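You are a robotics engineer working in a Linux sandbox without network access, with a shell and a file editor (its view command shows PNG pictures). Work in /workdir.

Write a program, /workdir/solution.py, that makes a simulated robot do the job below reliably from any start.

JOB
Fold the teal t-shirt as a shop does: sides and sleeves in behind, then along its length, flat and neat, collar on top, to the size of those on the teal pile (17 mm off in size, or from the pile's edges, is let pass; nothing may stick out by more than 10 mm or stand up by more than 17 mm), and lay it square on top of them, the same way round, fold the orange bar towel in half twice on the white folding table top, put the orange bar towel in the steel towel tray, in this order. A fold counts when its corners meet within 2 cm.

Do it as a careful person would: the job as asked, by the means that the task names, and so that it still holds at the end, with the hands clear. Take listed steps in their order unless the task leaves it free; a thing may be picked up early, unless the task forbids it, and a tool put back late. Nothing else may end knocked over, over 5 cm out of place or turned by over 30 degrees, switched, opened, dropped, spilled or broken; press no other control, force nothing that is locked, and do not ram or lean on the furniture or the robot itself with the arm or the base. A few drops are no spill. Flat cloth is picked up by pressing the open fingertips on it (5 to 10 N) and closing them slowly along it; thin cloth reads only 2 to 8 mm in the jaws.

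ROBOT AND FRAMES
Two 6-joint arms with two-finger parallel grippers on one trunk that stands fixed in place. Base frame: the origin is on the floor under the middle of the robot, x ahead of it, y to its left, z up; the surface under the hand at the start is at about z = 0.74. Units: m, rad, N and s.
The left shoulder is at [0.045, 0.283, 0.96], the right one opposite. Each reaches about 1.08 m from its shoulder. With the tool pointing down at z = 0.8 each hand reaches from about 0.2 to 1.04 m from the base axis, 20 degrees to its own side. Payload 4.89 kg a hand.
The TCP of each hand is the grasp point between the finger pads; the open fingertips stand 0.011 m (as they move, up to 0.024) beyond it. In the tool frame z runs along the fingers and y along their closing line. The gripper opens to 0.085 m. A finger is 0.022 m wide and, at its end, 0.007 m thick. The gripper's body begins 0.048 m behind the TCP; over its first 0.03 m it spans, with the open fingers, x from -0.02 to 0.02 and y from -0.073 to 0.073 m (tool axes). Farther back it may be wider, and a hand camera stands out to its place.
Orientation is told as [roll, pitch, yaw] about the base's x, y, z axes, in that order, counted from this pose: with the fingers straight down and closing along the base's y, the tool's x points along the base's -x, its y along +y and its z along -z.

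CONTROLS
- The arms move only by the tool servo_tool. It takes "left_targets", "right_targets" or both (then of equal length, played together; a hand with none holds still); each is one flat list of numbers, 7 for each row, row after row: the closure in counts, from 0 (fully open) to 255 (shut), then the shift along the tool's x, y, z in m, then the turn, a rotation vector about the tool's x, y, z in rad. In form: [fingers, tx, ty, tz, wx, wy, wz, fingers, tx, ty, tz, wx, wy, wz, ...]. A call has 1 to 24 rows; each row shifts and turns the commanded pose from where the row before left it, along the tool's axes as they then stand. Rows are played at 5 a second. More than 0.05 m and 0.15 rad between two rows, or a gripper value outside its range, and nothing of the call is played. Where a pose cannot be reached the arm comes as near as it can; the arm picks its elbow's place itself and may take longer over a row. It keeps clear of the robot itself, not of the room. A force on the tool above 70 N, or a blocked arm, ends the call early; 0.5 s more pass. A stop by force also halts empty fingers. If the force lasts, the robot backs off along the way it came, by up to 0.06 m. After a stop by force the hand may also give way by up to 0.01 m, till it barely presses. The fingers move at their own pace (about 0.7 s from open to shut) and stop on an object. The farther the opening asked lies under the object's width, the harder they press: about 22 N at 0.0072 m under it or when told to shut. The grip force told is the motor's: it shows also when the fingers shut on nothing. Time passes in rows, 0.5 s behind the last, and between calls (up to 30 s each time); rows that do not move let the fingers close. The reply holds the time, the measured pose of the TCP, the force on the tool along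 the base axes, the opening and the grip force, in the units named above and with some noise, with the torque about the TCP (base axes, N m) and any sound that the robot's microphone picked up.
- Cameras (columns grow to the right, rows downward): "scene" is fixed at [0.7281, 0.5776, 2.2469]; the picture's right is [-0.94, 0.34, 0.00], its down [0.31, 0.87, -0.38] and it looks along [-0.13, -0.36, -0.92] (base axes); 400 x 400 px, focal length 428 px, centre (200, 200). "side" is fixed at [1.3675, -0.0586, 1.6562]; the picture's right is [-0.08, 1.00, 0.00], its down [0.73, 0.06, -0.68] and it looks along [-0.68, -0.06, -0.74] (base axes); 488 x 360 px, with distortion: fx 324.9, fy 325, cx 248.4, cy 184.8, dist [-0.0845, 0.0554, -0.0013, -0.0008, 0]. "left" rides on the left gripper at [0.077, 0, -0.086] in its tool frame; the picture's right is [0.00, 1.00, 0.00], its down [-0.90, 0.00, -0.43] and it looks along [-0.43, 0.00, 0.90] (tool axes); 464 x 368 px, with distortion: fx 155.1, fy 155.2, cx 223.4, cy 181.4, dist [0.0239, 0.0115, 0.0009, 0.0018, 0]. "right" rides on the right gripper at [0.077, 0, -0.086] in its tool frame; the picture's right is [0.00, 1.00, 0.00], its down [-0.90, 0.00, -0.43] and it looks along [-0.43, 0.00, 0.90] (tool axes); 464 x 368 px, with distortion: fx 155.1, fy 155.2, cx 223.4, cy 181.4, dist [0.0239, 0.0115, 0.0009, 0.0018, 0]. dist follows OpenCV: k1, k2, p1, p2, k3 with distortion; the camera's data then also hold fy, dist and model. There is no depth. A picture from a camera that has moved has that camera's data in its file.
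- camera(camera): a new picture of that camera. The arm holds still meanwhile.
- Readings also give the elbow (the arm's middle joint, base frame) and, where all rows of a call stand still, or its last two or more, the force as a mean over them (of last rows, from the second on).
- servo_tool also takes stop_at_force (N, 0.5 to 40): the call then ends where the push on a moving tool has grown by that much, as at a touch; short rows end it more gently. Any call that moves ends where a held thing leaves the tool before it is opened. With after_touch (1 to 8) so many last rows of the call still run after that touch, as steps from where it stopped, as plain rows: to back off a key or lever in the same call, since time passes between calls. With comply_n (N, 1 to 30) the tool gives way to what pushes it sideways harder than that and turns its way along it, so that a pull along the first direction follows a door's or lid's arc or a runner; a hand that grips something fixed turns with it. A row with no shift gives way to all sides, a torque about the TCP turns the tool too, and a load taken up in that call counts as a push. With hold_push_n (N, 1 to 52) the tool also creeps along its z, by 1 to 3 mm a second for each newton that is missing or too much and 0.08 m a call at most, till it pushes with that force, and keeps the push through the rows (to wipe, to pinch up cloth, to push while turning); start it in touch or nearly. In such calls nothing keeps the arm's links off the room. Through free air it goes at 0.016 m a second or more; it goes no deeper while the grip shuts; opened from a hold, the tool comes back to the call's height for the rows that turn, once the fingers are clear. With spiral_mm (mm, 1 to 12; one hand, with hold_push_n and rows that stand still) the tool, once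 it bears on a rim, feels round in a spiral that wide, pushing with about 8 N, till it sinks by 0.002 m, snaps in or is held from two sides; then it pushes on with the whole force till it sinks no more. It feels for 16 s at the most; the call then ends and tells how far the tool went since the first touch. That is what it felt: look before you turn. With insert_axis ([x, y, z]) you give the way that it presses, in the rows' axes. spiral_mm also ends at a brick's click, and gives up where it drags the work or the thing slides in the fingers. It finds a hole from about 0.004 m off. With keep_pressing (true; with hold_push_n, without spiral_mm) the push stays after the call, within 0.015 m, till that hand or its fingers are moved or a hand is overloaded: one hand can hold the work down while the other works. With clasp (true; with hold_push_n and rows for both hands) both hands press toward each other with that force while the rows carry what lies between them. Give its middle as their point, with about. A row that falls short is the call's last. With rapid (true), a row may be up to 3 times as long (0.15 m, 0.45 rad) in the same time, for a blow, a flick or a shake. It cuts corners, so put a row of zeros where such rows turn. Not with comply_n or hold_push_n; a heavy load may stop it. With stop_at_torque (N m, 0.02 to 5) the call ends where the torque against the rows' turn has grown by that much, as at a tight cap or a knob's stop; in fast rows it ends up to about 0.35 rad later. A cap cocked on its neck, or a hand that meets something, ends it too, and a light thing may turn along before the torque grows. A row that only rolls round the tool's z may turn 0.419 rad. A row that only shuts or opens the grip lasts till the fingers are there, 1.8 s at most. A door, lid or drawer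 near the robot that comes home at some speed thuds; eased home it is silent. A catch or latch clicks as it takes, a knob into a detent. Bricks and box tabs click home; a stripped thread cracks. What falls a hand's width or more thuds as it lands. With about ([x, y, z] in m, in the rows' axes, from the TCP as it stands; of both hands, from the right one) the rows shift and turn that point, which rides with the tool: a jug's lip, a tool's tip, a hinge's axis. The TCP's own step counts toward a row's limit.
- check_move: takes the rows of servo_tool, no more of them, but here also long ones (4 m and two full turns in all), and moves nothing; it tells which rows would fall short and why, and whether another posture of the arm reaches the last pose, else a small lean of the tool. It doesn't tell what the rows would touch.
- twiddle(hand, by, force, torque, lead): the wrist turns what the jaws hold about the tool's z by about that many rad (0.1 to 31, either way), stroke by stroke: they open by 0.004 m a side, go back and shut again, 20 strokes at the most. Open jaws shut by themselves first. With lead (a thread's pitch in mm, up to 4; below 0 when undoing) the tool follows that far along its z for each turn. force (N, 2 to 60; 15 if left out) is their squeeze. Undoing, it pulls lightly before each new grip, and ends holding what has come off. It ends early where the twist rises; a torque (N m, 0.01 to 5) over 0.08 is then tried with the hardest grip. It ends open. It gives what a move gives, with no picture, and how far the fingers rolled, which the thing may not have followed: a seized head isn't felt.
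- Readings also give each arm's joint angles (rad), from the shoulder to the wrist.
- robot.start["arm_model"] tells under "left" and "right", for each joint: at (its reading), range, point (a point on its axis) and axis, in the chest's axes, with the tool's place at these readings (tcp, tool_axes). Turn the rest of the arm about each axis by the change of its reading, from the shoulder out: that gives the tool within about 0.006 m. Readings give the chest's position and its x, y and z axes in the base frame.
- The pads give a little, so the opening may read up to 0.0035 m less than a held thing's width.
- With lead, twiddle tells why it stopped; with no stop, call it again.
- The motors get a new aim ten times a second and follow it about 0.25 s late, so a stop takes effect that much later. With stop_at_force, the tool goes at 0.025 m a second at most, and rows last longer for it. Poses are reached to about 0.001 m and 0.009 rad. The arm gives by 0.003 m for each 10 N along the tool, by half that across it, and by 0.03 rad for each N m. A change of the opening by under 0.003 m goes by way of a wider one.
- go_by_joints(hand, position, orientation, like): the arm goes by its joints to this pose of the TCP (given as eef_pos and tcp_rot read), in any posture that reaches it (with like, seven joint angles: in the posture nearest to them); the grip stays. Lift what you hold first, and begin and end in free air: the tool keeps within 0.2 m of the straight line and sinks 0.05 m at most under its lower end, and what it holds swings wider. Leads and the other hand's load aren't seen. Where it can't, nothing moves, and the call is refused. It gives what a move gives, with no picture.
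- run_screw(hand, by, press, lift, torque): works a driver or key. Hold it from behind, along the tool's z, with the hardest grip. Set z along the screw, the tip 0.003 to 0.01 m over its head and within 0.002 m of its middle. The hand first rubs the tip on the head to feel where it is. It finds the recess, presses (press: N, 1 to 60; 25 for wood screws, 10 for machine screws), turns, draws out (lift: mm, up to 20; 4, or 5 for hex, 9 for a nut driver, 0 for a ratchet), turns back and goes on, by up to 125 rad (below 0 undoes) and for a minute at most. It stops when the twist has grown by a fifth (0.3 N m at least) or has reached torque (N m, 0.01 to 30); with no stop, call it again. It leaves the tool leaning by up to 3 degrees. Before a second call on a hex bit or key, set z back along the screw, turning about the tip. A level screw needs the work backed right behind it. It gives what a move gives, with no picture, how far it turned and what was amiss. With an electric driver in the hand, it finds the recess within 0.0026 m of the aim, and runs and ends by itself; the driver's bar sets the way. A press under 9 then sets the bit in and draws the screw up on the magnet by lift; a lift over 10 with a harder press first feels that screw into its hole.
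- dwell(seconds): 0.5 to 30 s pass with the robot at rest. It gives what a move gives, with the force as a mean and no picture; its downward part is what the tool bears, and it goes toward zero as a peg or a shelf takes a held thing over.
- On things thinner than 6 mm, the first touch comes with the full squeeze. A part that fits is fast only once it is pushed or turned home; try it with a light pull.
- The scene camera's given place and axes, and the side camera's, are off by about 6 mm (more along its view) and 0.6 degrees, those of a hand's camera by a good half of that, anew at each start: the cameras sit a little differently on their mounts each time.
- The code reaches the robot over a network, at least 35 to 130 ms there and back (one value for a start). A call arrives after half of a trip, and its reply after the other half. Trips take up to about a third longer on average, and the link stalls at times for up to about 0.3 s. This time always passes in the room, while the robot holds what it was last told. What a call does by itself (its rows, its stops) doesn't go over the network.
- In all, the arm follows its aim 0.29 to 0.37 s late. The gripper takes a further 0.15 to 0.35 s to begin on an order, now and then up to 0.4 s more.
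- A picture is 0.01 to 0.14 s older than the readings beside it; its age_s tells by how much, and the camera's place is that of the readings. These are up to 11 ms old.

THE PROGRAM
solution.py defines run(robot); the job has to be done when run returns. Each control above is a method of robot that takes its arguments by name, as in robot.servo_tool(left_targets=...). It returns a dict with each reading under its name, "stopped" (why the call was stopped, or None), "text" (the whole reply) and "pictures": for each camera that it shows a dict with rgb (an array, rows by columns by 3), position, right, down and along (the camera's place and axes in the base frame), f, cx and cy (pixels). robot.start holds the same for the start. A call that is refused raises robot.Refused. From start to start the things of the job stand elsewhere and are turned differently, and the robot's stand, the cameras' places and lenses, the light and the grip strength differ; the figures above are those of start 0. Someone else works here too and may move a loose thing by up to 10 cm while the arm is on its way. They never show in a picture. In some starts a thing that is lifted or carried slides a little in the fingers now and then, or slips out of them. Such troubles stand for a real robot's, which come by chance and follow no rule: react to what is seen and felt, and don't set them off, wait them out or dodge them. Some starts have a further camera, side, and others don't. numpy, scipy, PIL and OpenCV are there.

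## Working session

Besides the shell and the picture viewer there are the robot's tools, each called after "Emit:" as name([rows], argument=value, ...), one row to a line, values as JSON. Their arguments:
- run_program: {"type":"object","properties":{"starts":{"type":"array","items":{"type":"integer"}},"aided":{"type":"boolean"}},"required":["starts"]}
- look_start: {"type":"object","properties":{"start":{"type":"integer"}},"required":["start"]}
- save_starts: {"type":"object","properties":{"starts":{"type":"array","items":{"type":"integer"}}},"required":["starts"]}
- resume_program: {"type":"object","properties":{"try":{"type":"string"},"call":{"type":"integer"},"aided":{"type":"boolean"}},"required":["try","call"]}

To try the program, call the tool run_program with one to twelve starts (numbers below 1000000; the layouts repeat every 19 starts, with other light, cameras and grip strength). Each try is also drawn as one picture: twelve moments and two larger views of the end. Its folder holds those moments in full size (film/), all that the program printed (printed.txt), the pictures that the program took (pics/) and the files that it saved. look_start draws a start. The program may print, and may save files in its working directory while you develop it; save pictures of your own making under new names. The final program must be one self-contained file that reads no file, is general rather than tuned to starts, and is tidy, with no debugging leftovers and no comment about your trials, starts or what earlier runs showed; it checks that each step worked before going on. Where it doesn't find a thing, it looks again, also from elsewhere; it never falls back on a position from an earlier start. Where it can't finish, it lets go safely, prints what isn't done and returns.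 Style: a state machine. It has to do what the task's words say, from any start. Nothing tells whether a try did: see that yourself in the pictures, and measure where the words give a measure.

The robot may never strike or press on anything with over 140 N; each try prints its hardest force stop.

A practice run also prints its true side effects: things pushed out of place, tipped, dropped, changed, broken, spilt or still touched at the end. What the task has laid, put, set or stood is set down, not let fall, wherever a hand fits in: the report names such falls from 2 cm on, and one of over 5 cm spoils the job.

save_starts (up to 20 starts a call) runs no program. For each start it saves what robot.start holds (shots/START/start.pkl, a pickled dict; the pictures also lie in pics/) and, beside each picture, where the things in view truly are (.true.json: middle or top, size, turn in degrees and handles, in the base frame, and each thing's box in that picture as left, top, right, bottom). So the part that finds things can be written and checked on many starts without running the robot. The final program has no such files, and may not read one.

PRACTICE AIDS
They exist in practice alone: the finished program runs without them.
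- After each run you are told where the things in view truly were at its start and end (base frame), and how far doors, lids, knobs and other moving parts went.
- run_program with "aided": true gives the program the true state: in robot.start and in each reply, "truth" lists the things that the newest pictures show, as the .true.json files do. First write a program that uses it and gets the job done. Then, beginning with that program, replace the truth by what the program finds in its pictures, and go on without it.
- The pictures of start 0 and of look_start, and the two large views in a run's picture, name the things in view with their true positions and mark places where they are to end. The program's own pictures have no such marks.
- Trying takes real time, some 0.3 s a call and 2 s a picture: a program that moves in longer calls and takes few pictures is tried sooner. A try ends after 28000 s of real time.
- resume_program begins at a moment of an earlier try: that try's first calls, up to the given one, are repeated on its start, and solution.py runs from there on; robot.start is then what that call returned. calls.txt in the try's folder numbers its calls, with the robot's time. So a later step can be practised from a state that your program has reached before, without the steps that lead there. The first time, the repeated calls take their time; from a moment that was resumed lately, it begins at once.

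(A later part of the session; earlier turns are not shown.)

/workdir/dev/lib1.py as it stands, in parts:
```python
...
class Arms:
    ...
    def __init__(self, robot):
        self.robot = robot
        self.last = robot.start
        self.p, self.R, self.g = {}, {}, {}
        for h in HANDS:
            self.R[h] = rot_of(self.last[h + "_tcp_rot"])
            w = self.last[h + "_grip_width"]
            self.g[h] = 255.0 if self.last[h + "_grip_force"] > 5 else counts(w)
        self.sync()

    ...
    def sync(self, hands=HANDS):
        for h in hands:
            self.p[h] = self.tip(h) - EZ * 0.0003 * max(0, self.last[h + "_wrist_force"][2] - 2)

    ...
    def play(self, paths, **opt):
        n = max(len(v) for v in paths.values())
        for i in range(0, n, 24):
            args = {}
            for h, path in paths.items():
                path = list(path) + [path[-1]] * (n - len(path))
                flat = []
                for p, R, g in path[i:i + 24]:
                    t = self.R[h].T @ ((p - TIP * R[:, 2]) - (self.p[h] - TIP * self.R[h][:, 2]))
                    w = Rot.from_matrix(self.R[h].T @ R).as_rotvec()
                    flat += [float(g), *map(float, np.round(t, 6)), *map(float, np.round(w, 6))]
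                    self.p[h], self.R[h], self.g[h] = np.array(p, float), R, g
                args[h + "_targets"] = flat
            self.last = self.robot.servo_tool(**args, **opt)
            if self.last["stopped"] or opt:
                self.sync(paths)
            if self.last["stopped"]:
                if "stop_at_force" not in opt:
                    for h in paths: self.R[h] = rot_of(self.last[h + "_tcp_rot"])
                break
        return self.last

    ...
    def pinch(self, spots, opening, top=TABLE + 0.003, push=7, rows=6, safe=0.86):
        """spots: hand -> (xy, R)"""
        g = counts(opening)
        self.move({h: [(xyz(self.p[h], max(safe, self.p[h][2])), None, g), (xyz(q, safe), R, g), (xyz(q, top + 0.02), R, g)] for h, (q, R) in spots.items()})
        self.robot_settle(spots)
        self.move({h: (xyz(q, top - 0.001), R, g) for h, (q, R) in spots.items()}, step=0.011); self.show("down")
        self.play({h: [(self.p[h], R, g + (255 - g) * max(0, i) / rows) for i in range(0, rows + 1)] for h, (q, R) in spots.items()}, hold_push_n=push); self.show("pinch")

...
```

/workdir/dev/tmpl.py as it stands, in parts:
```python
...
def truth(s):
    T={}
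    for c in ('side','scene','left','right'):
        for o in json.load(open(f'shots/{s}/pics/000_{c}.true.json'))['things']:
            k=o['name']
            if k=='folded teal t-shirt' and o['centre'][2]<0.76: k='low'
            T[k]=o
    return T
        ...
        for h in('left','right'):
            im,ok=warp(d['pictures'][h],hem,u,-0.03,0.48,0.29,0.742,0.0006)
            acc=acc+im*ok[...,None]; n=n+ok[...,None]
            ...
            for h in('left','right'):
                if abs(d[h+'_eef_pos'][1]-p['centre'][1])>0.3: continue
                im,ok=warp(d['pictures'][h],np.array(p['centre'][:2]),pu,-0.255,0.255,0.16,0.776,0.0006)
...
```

View /workdir/dev/o.png

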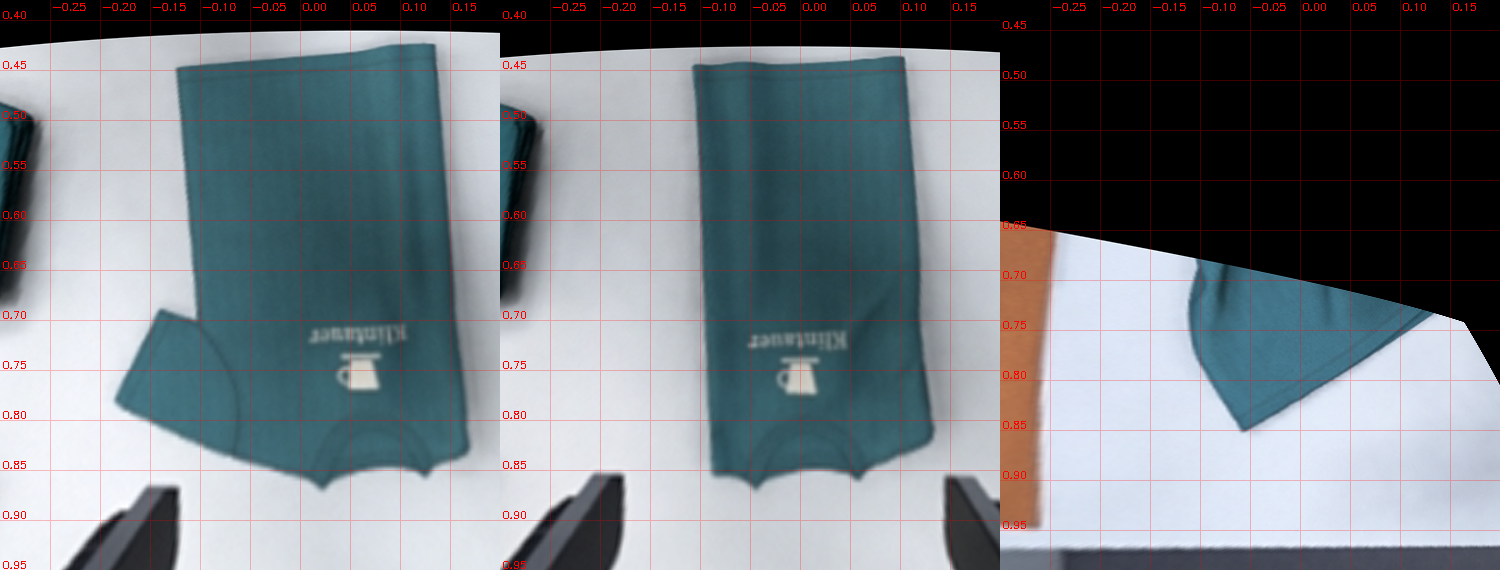

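View /workdir/dev/m.png

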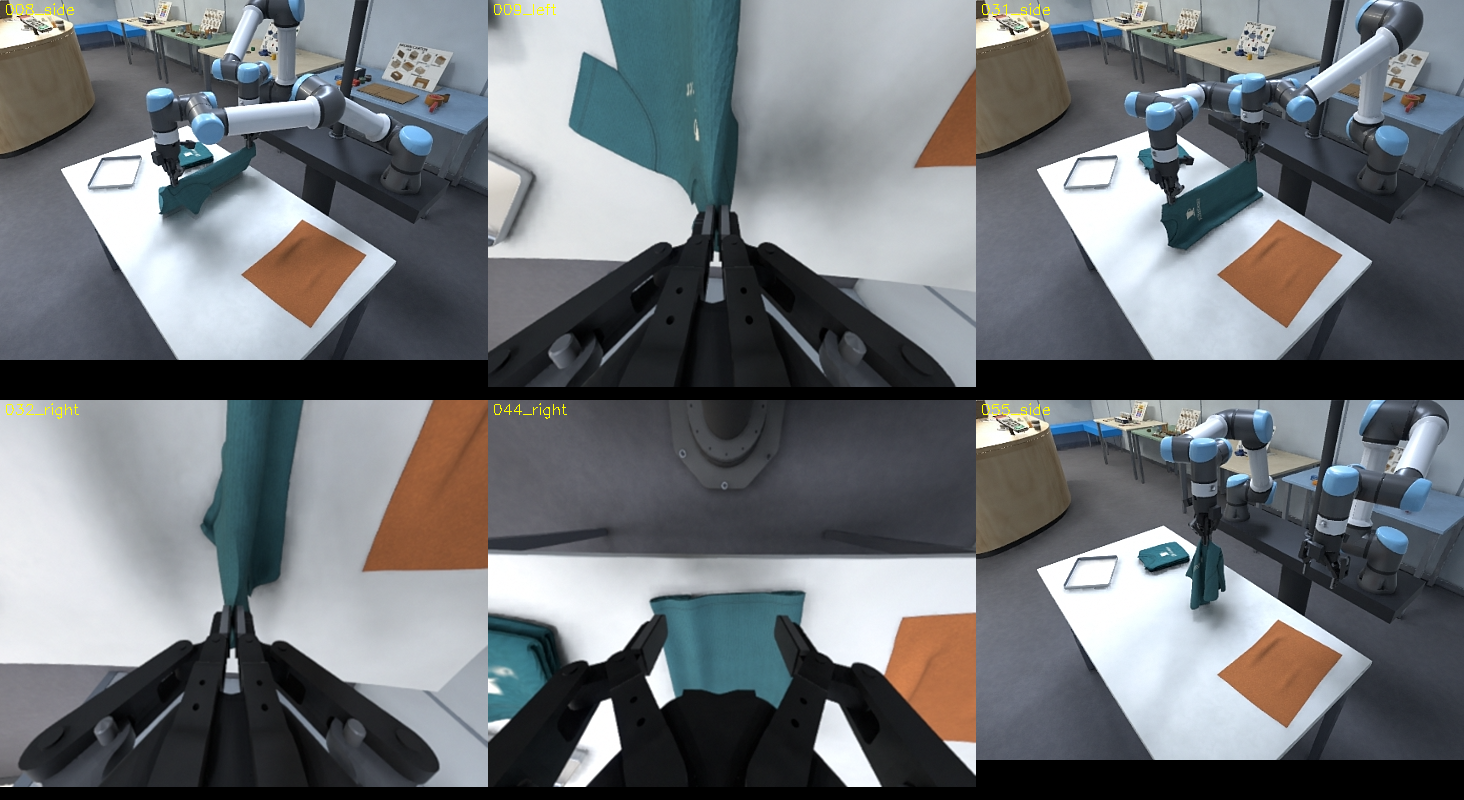

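```bash
cd /workdir; cat > dev/motion.py <<'EOF'
import numpy as np
import cv2
from scipy.optimize import least_squares
from scipy.spatial import cKDTree
from scipy.spatial.transform import Rotation

HANDS = ("left", "right")
SIDE = {"left": 1.0, "right": -1.0}
UP = np.array([0.0, 0.0, 1.0])
TOOL_DOWN = np.diag([-1.0, 1.0, -1.0])
TABLE = 0.74
TIP = 0.024
OPEN = 0.085
RADII = np.array([0.055, 0.06, 0.04, 0.042, 0.042, 0.042, 0.03, 0.028, 0.012])
YAW, LEAN, WIDTH, FIRM = 3, slice(4, 6), 6, 7


def unit(v):
    return v / np.maximum(np.linalg.norm(v, axis=-1, keepdims=True), 1e-9)


def heading(v):
    return float(np.arctan2(v[1], v[0]))


def direction(angle):
    return np.array([np.cos(angle), np.sin(angle)])


def leftward(v):
    return np.array([-v[1], v[0]])


def wrap(angle, period=2 * np.pi):
    return (angle + period / 2) % period - period / 2


def other(hand):
    return HANDS[hand == "left"]


def closing_yaw(line, near=0.0):
    """The yaw nearest to near at which the fingers close along line."""
    return near + wrap(heading(line) - np.pi / 2 - near, np.pi)


def pose(xy, z, yaw, width, lean=(0.0, 0.0), firm=0.0):
    """Fingertips, yaw, the wrist's lean (rad, toward x and y), opening, and how firmly to keep that lean."""
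    return np.array([xy[0], xy[1], z, yaw, lean[0], lean[1], width, firm], float)


def tilting(lean):
    return Rotation.from_rotvec(np.cross(UP, np.insert(lean, 2, 0.0, axis=-1)))


def tool_axes(poses):
    return (tilting(poses[..., LEAN]) * Rotation.from_rotvec(poses[..., YAW, None] * UP)).as_matrix() @ TOOL_DOWN


def posture(hand, tip, axes):
    """Capsules round an arm's links, its spare reach, and how near its wrist is to locking."""
    base = np.array([0.06, 0.42 * SIDE[hand], 0.96])
    upper, fore = 0.425, 0.392
    tx, ty, tz = axes[..., 0], axes[..., 1], axes[..., 2]
    wrist = tip - 0.266 * tz
    d = wrist - base
    swing = np.arctan2(d[:, 1], d[:, 0]) + SIDE[hand] * np.arcsin(np.minimum(0.134 / np.hypot(d[:, 0], d[:, 1]), 1))
    ahead = np.stack([np.cos(swing), np.sin(swing), 0 * swing], -1)
    inward = SIDE[hand] * np.cross(ahead, UP)
    link = unit(SIDE[hand] * np.cross(inward, tz))
    end = wrist - 0.1 * link
    out, high = ((end - base) * ahead).sum(-1), end[:, 2] - base[2]
    span = np.hypot(out, high)
    rise = np.arctan2(high, out) + np.arccos(np.clip((span ** 2 + upper ** 2 - fore ** 2) / (2 * span * upper), -1, 1))
    elbow = base + upper * (np.cos(rise)[:, None] * ahead + np.sin(rise)[:, None] * UP)
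    knuckle = tip - 0.1 * tz
    links = [(base + 0.138 * inward, elbow + 0.138 * inward), (elbow + 0.02 * inward, elbow + 0.15 * inward),
             (elbow + 0.007 * inward, end - 0.127 * inward), (end - 0.147 * inward, end), (end - 0.02 * link, wrist),
             (wrist - 0.025 * tz, tip - 0.11 * tz), (knuckle - 0.04 * ty, knuckle + 0.04 * ty),
             (tip - 0.12 * tz, tip - 0.115 * tz + 0.077 * tx), (knuckle, tip - 0.012 * tz)]
    spare = np.minimum(upper + fore - span, span - 0.22)
    return np.stack([np.stack(ends, 1) for ends in links], 1), spare, np.abs((inward * tz).sum(-1))


def gaps(one, two):
    """Distances between all capsules of two arms, row by row."""
    p, u = one[:, :, None, 0], one[:, :, None, 1] - one[:, :, None, 0]
    q, v = two[:, None, :, 0], two[:, None, :, 1] - two[:, None, :, 0]
    w = p - q
    a, b, c, d, e = (u * u).sum(-1), (u * v).sum(-1), (v * v).sum(-1), (u * w).sum(-1), (v * w).sum(-1)
    s = np.clip((b * e - c * d) / np.maximum(a * c - b * b, 1e-12), 0, 1)
    t = np.clip((b * s + e) / c, 0, 1)
    s = np.clip((b * t - d) / a, 0, 1)
    return np.linalg.norm(w + s[..., None] * u - t[..., None] * v, axis=-1) - RADII[:, None] - RADII


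def shortfalls(paths, most_lean):
    """Row by row, by how many metres the arms miss their reach, their clearances and the allowed lean."""
    misses, capsules = [], []
    for hand in HANDS:
        path = paths[hand]
        arm, spare, locking = posture(hand, path[:, :3], tool_axes(path))
        lowest = (arm[:, :-1, :, 2].min(-1) - RADII[:-1]).min(-1)
        misses += [0.014 - spare, 0.1 * (locking - 0.92), path[:, 2] + 0.005 - lowest,
                   0.2 * (np.linalg.norm(path[:, LEAN], axis=1) - most_lean)]
        capsules.append(arm)
    misses.append(np.linalg.norm(np.maximum(0.05 - gaps(*capsules), 0), axis=(1, 2)))
    return np.maximum(np.stack(misses, 1), 0)


def interpolate(start, goals, step):
    """Both hands' poses row by row through their goals; a hand with fewer goals waits."""
    paths = {hand: [start[hand]] for hand in HANDS}
    for k in range(max(map(len, goals.values()))):
        legs = {}
        for hand in HANDS:
            here = paths[hand][-1]
            legs[hand] = (here, goals[hand][k] if k < len(goals.get(hand, ())) else here)
        rows = max(max(np.linalg.norm(b[:3] - a[:3]) / step, np.linalg.norm(b[3:6] - a[3:6]) / 0.14, 1)
                   for a, b in legs.values())
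        for hand, (a, b) in legs.items():
            paths[hand] += list(np.linspace(a, b, int(np.ceil(rows - 1e-6)) + 1)[1:])
    return {hand: np.array(path) for hand, path in paths.items()}


class Plan:
    """A move through goals in which the wrists lean just enough to reach and to keep clear of each other."""

    def __init__(self, start, goals, step=0.045, most_lean=0.9):
        self.hands, self.most_lean = list(goals), most_lean
        self.paths = self.wished = interpolate(start, goals, step)
        self.cost = 0.0
        if self.shortfall() > 0:
            rows = len(self.wished["left"]) - 1
            self.shape = (rows, len(self.hands), 2)
            fit = least_squares(self.strain, np.zeros(np.prod(self.shape)), self.slopes, max_nfev=40, ftol=1e-3)
            self.paths, self.cost = self.leaned(fit.x), fit.cost
        self.feasible = self.shortfall() < 0.004

    def shortfall(self):
        return shortfalls(self.paths, self.most_lean)[1:].max()

    def leaned(self, x):
        paths = {hand: path.copy() for hand, path in self.wished.items()}
        for i, hand in enumerate(self.hands):
            paths[hand][1:, LEAN] += x.reshape(self.shape)[:, i]
        return paths

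    def row_strain(self, x):
        parts = [150 * shortfalls(self.leaned(x), self.most_lean)[1:]]
        for i, hand in enumerate(self.hands):
            extra, wished = x.reshape(self.shape)[:, i], self.wished[hand][1:]
            along_jaws = (extra * direction(wished[:, YAW] + np.pi / 2).T).sum(1)
            parts += [extra * (1 + 2 * wished[:, FIRM, None]), (60 * wished[:, FIRM] ** 3 * along_jaws)[:, None]]
        return np.hstack(parts)

    def strain(self, x):
        return np.concatenate([self.row_strain(x).ravel(), 4 * np.diff(x.reshape(self.shape), axis=0, prepend=0).ravel()])

    def slopes(self, x):
        rows, width = self.shape[0], 2 * self.shape[1]
        here = self.row_strain(x)
        slopes = np.zeros((rows, here.shape[1], rows, width))
        for k in range(width):
            nudged = x.copy()
            nudged[k::width] += 1e-5
            slopes[np.arange(rows), :, np.arange(rows), k] = (self.row_strain(nudged) - here) / 1e-5
        return np.vstack([slopes.reshape(here.size, x.size), 4 * (np.eye(x.size) - np.eye(x.size, k=-width))])

    def end(self):
        return {hand: path[-1] for hand, path in self.paths.items()}


class Trouble(Exception):
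    """A step did not go as planned."""


class Arms:
    """Keeps the commanded pose of both hands and turns paths into servo rows."""

    def __init__(self, robot):
        self.robot, self.reply, self.at = robot, robot.start, {}
        for hand in HANDS:
            self.at[hand] = pose((0, 0), 0, 0, 0 if self.reply[hand + "_grip_force"] > 5 else self.width(hand))
            self.at[hand] = self.measured(hand)

    def width(self, hand):
        return self.reply[hand + "_grip_width"]

    def push(self, hand):
        return self.reply[hand + "_wrist_force"][2]

    def measured(self, hand):
        axes = Rotation.from_euler("xyz", self.reply[hand + "_tcp_rot"]).as_matrix() @ TOOL_DOWN
        tip = np.array(self.reply[hand + "_eef_pos"]) + TIP * axes[:, 2]
        lean = -unit(axes[:2, 2]) * np.arccos(np.clip(-axes[2, 2], -1, 1))
        yaw = heading(-(tilting(lean).inv().as_matrix() @ axes)[:, 0])
        return pose(tip, tip[2], yaw, self.at[hand][WIDTH], lean)

    def play(self, paths, **options):
        """Plays paths that begin at the commanded pose; returns whether they were played to the end."""
        fine = interpolate(self.at, {hand: list(path[1:]) for hand, path in paths.items()}, 0.046)
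        rows = {}
        for hand in paths:
            axes = tool_axes(fine[hand])
            back = axes[:-1].transpose(0, 2, 1)
            shifts = (back @ np.diff(fine[hand][:, :3] - TIP * axes[..., 2], axis=0)[..., None])[..., 0]
            closure = np.clip(255 * (1 - fine[hand][1:, WIDTH] / OPEN), 0, 255)
            rows[hand] = np.column_stack([closure, shifts, Rotation.from_matrix(back @ axes[1:]).as_rotvec()]).round(6)
        count = len(fine["left"]) - 1
        for first in range(0, count, 24):
            targets = {hand + "_targets": rows[hand][first:first + 24].ravel().tolist() for hand in paths}
            self.reply = self.robot.servo_tool(**targets, **options)
            cut_short = bool(self.reply["stopped"]) or "out of reach" in self.reply["text"]
            for hand in paths:
                self.at[hand] = fine[hand][min(first + 24, count)].copy()
                if cut_short:
                    self.at[hand] = self.measured(hand)
                elif "hold_push_n" in options:
                    self.at[hand][2] = self.measured(hand)[2] - 0.0003 * max(self.push(hand), 0)
            if cut_short:
                return False
        return True

    def follow(self, plan, **options):
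        if not plan.feasible:
            raise Trouble("a move is out of reach")
        if not self.play({hand: plan.paths[hand] for hand in plan.hands}, **options):
            raise Trouble(self.reply["stopped"] or "a move fell short")

    def go(self, goals, step=0.045, most_lean=0.9, **options):
        self.follow(Plan(self.at, goals, step, most_lean), **options)

    def changed(self, hand, by=(0, 0, 0), width=None):
        """The hand's commanded pose, shifted or with another opening."""
        new = self.at[hand].copy()
        new[:3] += by
        new[WIDTH] = new[WIDTH] if width is None else width
        return new

    def picture(self, camera):
        self.reply = self.robot.camera(camera=camera)
        return self.reply["pictures"][camera]

    def dwell(self, seconds=0.5):
        self.reply = self.robot.dwell(seconds=seconds)

    def park(self, hands=HANDS):
        goals = {hand: [self.changed(hand, UP * max(0, 0.88 - self.at[hand][2])),
                        pose((0.45, 0.5 * SIDE[hand]), 1.02, 0, OPEN)] for hand in hands}
        if any(np.abs(goals[hand][1] - self.at[hand]).max() > 0.01 for hand in hands):
            self.go(goals)
EOF
cat > dev/t2.py <<'EOF'
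import sys,time; sys.path.insert(0,'dev')
from motion import *
from tmpl import truth
PARK={h:pose((0.45,0.5*SIDE[h]),1.02,0,OPEN) for h in HANDS}
for s in range(19):
    T=truth(s)
    if 'folded teal t-shirt' not in T: continue
    C=np.array(T['teal t-shirt']['corners'])[:,:2]; hem=C[2:].mean(0); u=unit(C[:2].mean(0)-hem)
    p=T['folded teal t-shirt']; pile=np.array(p['centre'][:2]); f=direction(np.radians(p['yaw']-90))
    v=leftward(u); v=v*np.sign(v@(pile-hem))
    out=[]
    t0=time.time()
    for k,o in enumerate((-v,v)):
        pts=[hem+0.035*u+0.097*o,hem+0.39*u+0.097*o]
        if k==0: path=[(-0.02,0.08),(-0.08,0.171),(0.06,0.03),(0.09,0.03)]
        else:
            r=0.176; path=[(-0.19+r*np.cos(t),r*np.sin(t)) for t in np.radians([22,45,68,90])]+[(-0.19+r-0.02,0.03),(-0.19+r,0.03)]
        res=[]
        for hs in (HANDS,HANDS[::-1]):
            y=closing_yaw(o)
            a=Plan(PARK,{h:[pose(q,0.86,y,0.03),pose(q,TABLE,y,0.03,firm=1)] for h,q in zip(hs,pts)})
            b=Plan(a.end(),{h:[pose(q+d*o,TABLE+z,y,0) for d,z in path] for h,q in zip(hs,pts)},0.033)
            res.append((a.cost+b.cost,a.feasible and b.feasible,max(np.linalg.norm(a.end()[h][LEAN]) for h in HANDS),max(np.linalg.norm(b.paths[h][:,LEAN],axis=1).max() for h in HANDS),max(np.linalg.norm(b.end()[h][LEAN]) for h in HANDS)))
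        out.append(np.round(min(res),2).tolist())
        if k==0: hem=hem+0.1*o
    t1=time.time()
    # transfer
    ph='left' if pile[1]>0 else 'right'
    w=leftward(f); w=w*np.sign(w[1])
    ds=[]
    for ml in (0.5,0.8,1.1):
        for delta in np.arange(0,0.3,0.01):
            diag=unit(0.105*f+0.07*w*SIDE[ph])
            g={h:pile+0.105*f+0.07*w*SIDE[h]-delta*diag for h in HANDS}
            P={h:pose(g[h],0.815,closing_yaw(f,-SIDE[h]*np.pi/2),0) for h in HANDS}
            pl=Plan(P,{h:[P[h]] for h in HANDS},most_lean=ml)
            if pl.feasible: break
        ds.append((round(delta,2),np.round(pl.end()[other(ph)][LEAN],2).tolist(),np.round(pl.end()[ph][LEAN],2).tolist()))
    print(s,out,'%.1f'%(t1-t0),ds)
EOF
python3 dev/t2.py | sed 's/np.float64//g'
```

```text
0 [[1060.77, 0.0, 0.04, 0.23, 0.05], [1068.92, 0.0, 0.0, 0.44, 0.11]] 0.8 [((0.13), [-0.35, -0.35], [0.0, 0.0]), ((0.09), [-0.48, -0.51], [0.0, 0.0]), ((0.09), [-0.48, -0.51], [0.0, 0.0])]
1 [[979.87, 0.0, 0.0, 0.0, 0.0], [987.64, 0.0, 0.0, 0.2, 0.05]] 0.3 [((0.0), [0.0, 0.0], [0.0, 0.0]), ((0.0), [0.0, 0.0], [0.0, 0.0]), ((0.0), [0.0, 0.0], [0.0, 0.0])]
2 [[1142.58, 0.0, 0.13, 0.24, 0.12], [1149.66, 0.0, 0.18, 0.19, 0.16]] 1.1 [((0.07), [-0.39, -0.3], [0.0, 0.0]), ((0.04), [-0.52, -0.41], [0.0, 0.0]), ((0.04), [-0.52, -0.41], [0.0, 0.0])]
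4 [[1060.5, 0.0, 0.0, 0.08, 0.08], [987.61, 0.0, 0.0, 0.18, 0.04]] 0.5 [((0.03), [-0.32, -0.39], [0.0, 0.0]), ((0.0), [-0.44, -0.49], [0.0, 0.0]), ((0.0), [-0.44, -0.49], [0.0, 0.0])]
5 [[979.87, 0.0, 0.0, 0.0, 0.0], [987.64, 0.0, 0.0, 0.2, 0.05]] 0.4 [((0.0), [0.0, 0.0], [0.0, 0.0]), ((0.0), [0.0, 0.0], [0.0, 0.0]), ((0.0), [0.0, 0.0], [0.0, 0.0])]
6 [[1060.77, 0.0, 0.04, 0.23, 0.05], [1068.92, 0.0, 0.0, 0.44, 0.11]] 0.7 [((0.07), [-0.35, -0.35], [0.0, 0.0]), ((0.04), [-0.47, -0.46], [0.0, 0.0]), ((0.04), [-0.47, -0.46], [0.0, 0.0])]
7 [[979.87, 0.0, 0.0, 0.0, 0.0], [987.64, 0.0, 0.0, 0.2, 0.05]] 0.4 [((0.0), [0.03, 0.05], [-0.02, -0.04]), ((0.0), [0.03, 0.05], [-0.02, -0.04]), ((0.0), [0.03, 0.05], [-0.02, -0.04])]
8 [[1060.49, 0.0, 0.0, 0.0, 0.0], [1068.13, 0.0, 0.0, 0.07, 0.02]] 0.4 [((0.08), [-0.35, -0.34], [0.0, 0.0]), ((0.04), [-0.49, -0.51], [0.0, 0.0]), ((0.04), [-0.49, -0.51], [0.0, 0.0])]
9 [[1060.69, 0.0, 0.05, 0.24, 0.24], [987.94, 0.0, 0.0, 0.34, 0.08]] 0.8 [((0.11), [-0.33, -0.34], [0.0, 0.0]), ((0.07), [-0.48, -0.49], [0.0, 0.0]), ((0.07), [-0.48, -0.49], [0.0, 0.0])]
10 [[979.87, 0.0, 0.0, 0.0, 0.0], [987.64, 0.0, 0.0, 0.2, 0.05]] 0.4 [((0.0), [0.03, 0.06], [-0.02, -0.05]), ((0.0), [0.03, 0.06], [-0.02, -0.05]), ((0.0), [0.03, 0.06], [-0.02, -0.05])]
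11 [[1141.32, 0.0, 0.02, 0.07, 0.03], [1068.33, 0.0, 0.01, 0.14, 0.03]] 1.1 [((0.02), [-0.37, -0.29], [0.0, 0.0]), ((0.0), [-0.45, -0.35], [0.0, 0.0]), ((0.0), [-0.45, -0.35], [0.0, 0.0])]
12 [[1060.51, 0.0, 0.0, 0.08, 0.02], [987.79, 0.0, 0.0, 0.28, 0.06]] 0.6 [((0.05), [-0.33, -0.34], [0.0, 0.0]), ((0.01), [-0.48, -0.5], [0.0, 0.0]), ((0.01), [-0.48, -0.5], [0.0, 0.0])]
13 [[1060.69, 0.0, 0.05, 0.24, 0.24], [987.94, 0.0, 0.0, 0.34, 0.08]] 0.6 [((0.14), [-0.32, -0.38], [0.0, 0.0]), ((0.11), [-0.43, -0.49], [0.0, 0.0]), ((0.11), [-0.43, -0.49], [0.0, 0.0])]
14 [[1061.28, 0.0, 0.14, 0.31, 0.11], [1152.78, 0.0, 0.24, 0.8, 0.28]] 0.9 [((0.1), [-0.38, -0.29], [0.0, 0.0]), ((0.06), [-0.56, -0.43], [0.0, 0.0]), ((0.06), [-0.56, -0.43], [0.0, 0.0])]
15 [[1060.61, 0.0, 0.01, 0.15, 0.04], [1069.56, 0.0, 0.03, 0.57, 0.13]] 0.7 [((0.08), [-0.36, -0.31], [0.0, 0.0]), ((0.04), [-0.52, -0.46], [0.0, 0.0]), ((0.04), [-0.52, -0.46], [0.0, 0.0])]
16 [[1060.69, 0.0, 0.05, 0.24, 0.24], [987.94, 0.0, 0.0, 0.34, 0.08]] 0.6 [((0.14), [-0.34, -0.37], [0.0, 0.0]), ((0.11), [-0.45, -0.5], [0.0, 0.0]), ((0.11), [-0.45, -0.5], [0.0, 0.0])]
17 [[1060.61, 0.0, 0.01, 0.15, 0.04], [1069.56, 0.0, 0.03, 0.57, 0.13]] 0.9 [((0.06), [-0.39, -0.32], [0.0, 0.0]), ((0.03), [-0.52, -0.44], [0.0, 0.0]), ((0.03), [-0.52, -0.44], [0.0, 0.0])]
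18 [[1060.51, 0.0, 0.0, 0.08, 0.02], [987.79, 0.0, 0.0, 0.28, 0.06]] 0.5 [((0.07), [-0.36, -0.36], [0.0, 0.0]), ((0.04), [-0.47, -0.49], [0.0, 0.0]), ((0.04), [-0.47, -0.49], [0.0, 0.0])]
```

```bash
cd /workdir; sed -i 's/lowest = (arm\[:, :-1, :, 2\].min(-1) - RADII\[:-1\]).min(-1)/lowest = (arm[:, 5:8, :, 2].min(-1) - RADII[5:8]).min(-1)/' dev/motion.py; python3 dev/t2.py | sed 's/np.float64//g' | cut -c1-120; cat > dev/t3.py <<'EOF'
import sys; sys.path.insert(0,'dev')
from motion import *
L=np.arange(-1.3,0.31,0.2)
for z in (0.815,):
  print('z',z,'rows lx, cols ly',np.round(L,1))
  for lx in L:
    row=[]
    for ly in L:
        r=np.arange(0.8,1.25,0.005); d=direction(np.radians(46))
        P=np.array([pose(np.array([0.06,-0.42])+k*d,z,np.pi/2,0,(lx,ly)) for k in r])
        arm,sp,lock=posture('right',P[:,:3],tool_axes(P))
        ok=(sp>0.012)
        i=np.where(ok)[0].max() if ok.any() else 0
        low=(arm[i,5:8,:,2].min(-1)-RADII[5:8]).min()-z
        row.append('%.3f%s%s'%(r[i],'*' if lock[i]>0.92 else ' ','v' if low<0.005 else ' '))
    print('%5.1f'%lx,' '.join(row))
EOF
python3 dev/t3.py
```

```text
0 [[0.28, 1.0, 0.03, 0.23, 0.06], [0.68, 1.0, 0.19, 0.19, 0.15]] 1.1 [((0.13), [-0.35, -0.35], [0.0, 0.0]), ((0.09), [-0
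1 [[0.0, 1.0, 0.0, 0.0, 0.0], [0.0, 1.0, 0.0, 0.0, 0.0]] 0.2 [((0.0), [0.0, 0.0], [0.0, 0.0]), ((0.0), [0.0, 0.0], [0.0,
2 [[0.59, 1.0, 0.11, 0.24, 0.12], [0.79, 1.0, 0.18, 0.18, 0.16]] 1.5 [((0.07), [-0.39, -0.3], [0.0, 0.0]), ((0.04), [-0.
4 [[0.01, 1.0, 0.0, 0.08, 0.08], [0.13, 1.0, 0.0, 0.18, 0.04]] 0.7 [((0.03), [-0.32, -0.39], [0.0, 0.0]), ((0.0), [-0.44
5 [[0.0, 1.0, 0.0, 0.0, 0.0], [0.0, 1.0, 0.0, 0.0, 0.0]] 0.3 [((0.0), [0.0, 0.0], [0.0, 0.0]), ((0.0), [0.0, 0.0], [0.0,
6 [[0.28, 1.0, 0.03, 0.23, 0.06], [0.68, 1.0, 0.19, 0.19, 0.15]] 1.2 [((0.07), [-0.35, -0.35], [0.0, 0.0]), ((0.04), [-0
7 [[0.0, 1.0, 0.0, 0.0, 0.0], [0.0, 1.0, 0.0, 0.0, 0.0]] 0.3 [((0.0), [0.03, 0.05], [-0.02, -0.04]), ((0.0), [0.03, 0.05
8 [[0.0, 1.0, 0.0, 0.0, 0.0], [0.04, 1.0, 0.0, 0.07, 0.02]] 1.0 [((0.08), [-0.35, -0.34], [0.0, 0.0]), ((0.04), [-0.49, 
9 [[0.21, 1.0, 0.05, 0.24, 0.24], [0.46, 1.0, 0.0, 0.34, 0.08]] 0.8 [((0.11), [-0.33, -0.34], [0.0, 0.0]), ((0.07), [-0.
10 [[0.0, 1.0, 0.0, 0.0, 0.0], [0.0, 1.0, 0.0, 0.0, 0.0]] 0.2 [((0.0), [0.03, 0.06], [-0.02, -0.05]), ((0.0), [0.03, 0.0
11 [[0.09, 1.0, 0.02, 0.07, 0.04], [0.17, 1.0, 0.01, 0.14, 0.04]] 1.2 [((0.02), [-0.37, -0.29], [0.0, 0.0]), ((0.0), [-0
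12 [[0.03, 1.0, 0.0, 0.08, 0.02], [0.04, 1.0, 0.01, 0.05, 0.01]] 0.5 [((0.05), [-0.33, -0.34], [0.0, 0.0]), ((0.01), [-0
13 [[0.21, 1.0, 0.05, 0.24, 0.24], [0.46, 1.0, 0.0, 0.34, 0.08]] 0.7 [((0.14), [-0.32, -0.38], [0.0, 0.0]), ((0.11), [-0
14 [[0.79, 1.0, 0.14, 0.31, 0.11], [1.46, 1.0, 0.27, 0.27, 0.24]] 1.1 [((0.1), [-0.38, -0.29], [0.0, 0.0]), ((0.06), [-0
15 [[0.12, 1.0, 0.02, 0.15, 0.04], [0.23, 1.0, 0.08, 0.11, 0.06]] 1.8 [((0.08), [-0.36, -0.31], [0.0, 0.0]), ((0.04), [-
16 [[0.21, 1.0, 0.05, 0.24, 0.24], [0.46, 1.0, 0.0, 0.34, 0.08]] 0.9 [((0.14), [-0.34, -0.37], [0.0, 0.0]), ((0.11), [-0
17 [[0.12, 1.0, 0.02, 0.15, 0.04], [0.23, 1.0, 0.08, 0.11, 0.06]] 1.1 [((0.06), [-0.39, -0.32], [0.0, 0.0]), ((0.03), [-
18 [[0.03, 1.0, 0.0, 0.08, 0.02], [0.04, 1.0, 0.01, 0.05, 0.01]] 0.8 [((0.07), [-0.36, -0.36], [0.0, 0.0]), ((0.04), [-0
z 0.815 rows lx, cols ly [-1.3 -1.1 -0.9 -0.7 -0.5 -0.3 -0.1  0.1  0.3]
 -1.3 0.980 v 1.015 v 1.035 v 1.040 v 1.040 v 1.025 v 1.005 v 0.980 v 0.950 v
 -1.1 1.015 v 1.045 v 1.065 v 1.070 v 1.065 v 1.050 v 1.030 v 1.000 v 0.970 v
 -0.9 1.035 v 1.065 v 1.080 v 1.085 v 1.075 v 1.060 v 1.035 v 1.005 v 0.975 v
 -0.7 1.045 v 1.075 v 1.085 v 1.085 v 1.075   1.055   1.025   0.990   0.955  
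 -0.5 1.045 v 1.075 v 1.080 v 1.080 v 1.060   1.035   1.005   0.970   0.930  
 -0.3 1.040 v 1.065 v 1.070 v 1.060   1.040   1.010   0.975   0.940   0.900  
 -0.1 1.025 v 1.045 v 1.050 v 1.035   1.010   0.980   0.940   0.900   0.860  
  0.1 1.010 v 1.025 v 1.020 v 1.005   0.975   0.940   0.905   0.865   0.820  
  0.3 0.995*v 1.005 v 0.990 v 0.965   0.935   0.900   0.860   0.820   0.800  
```

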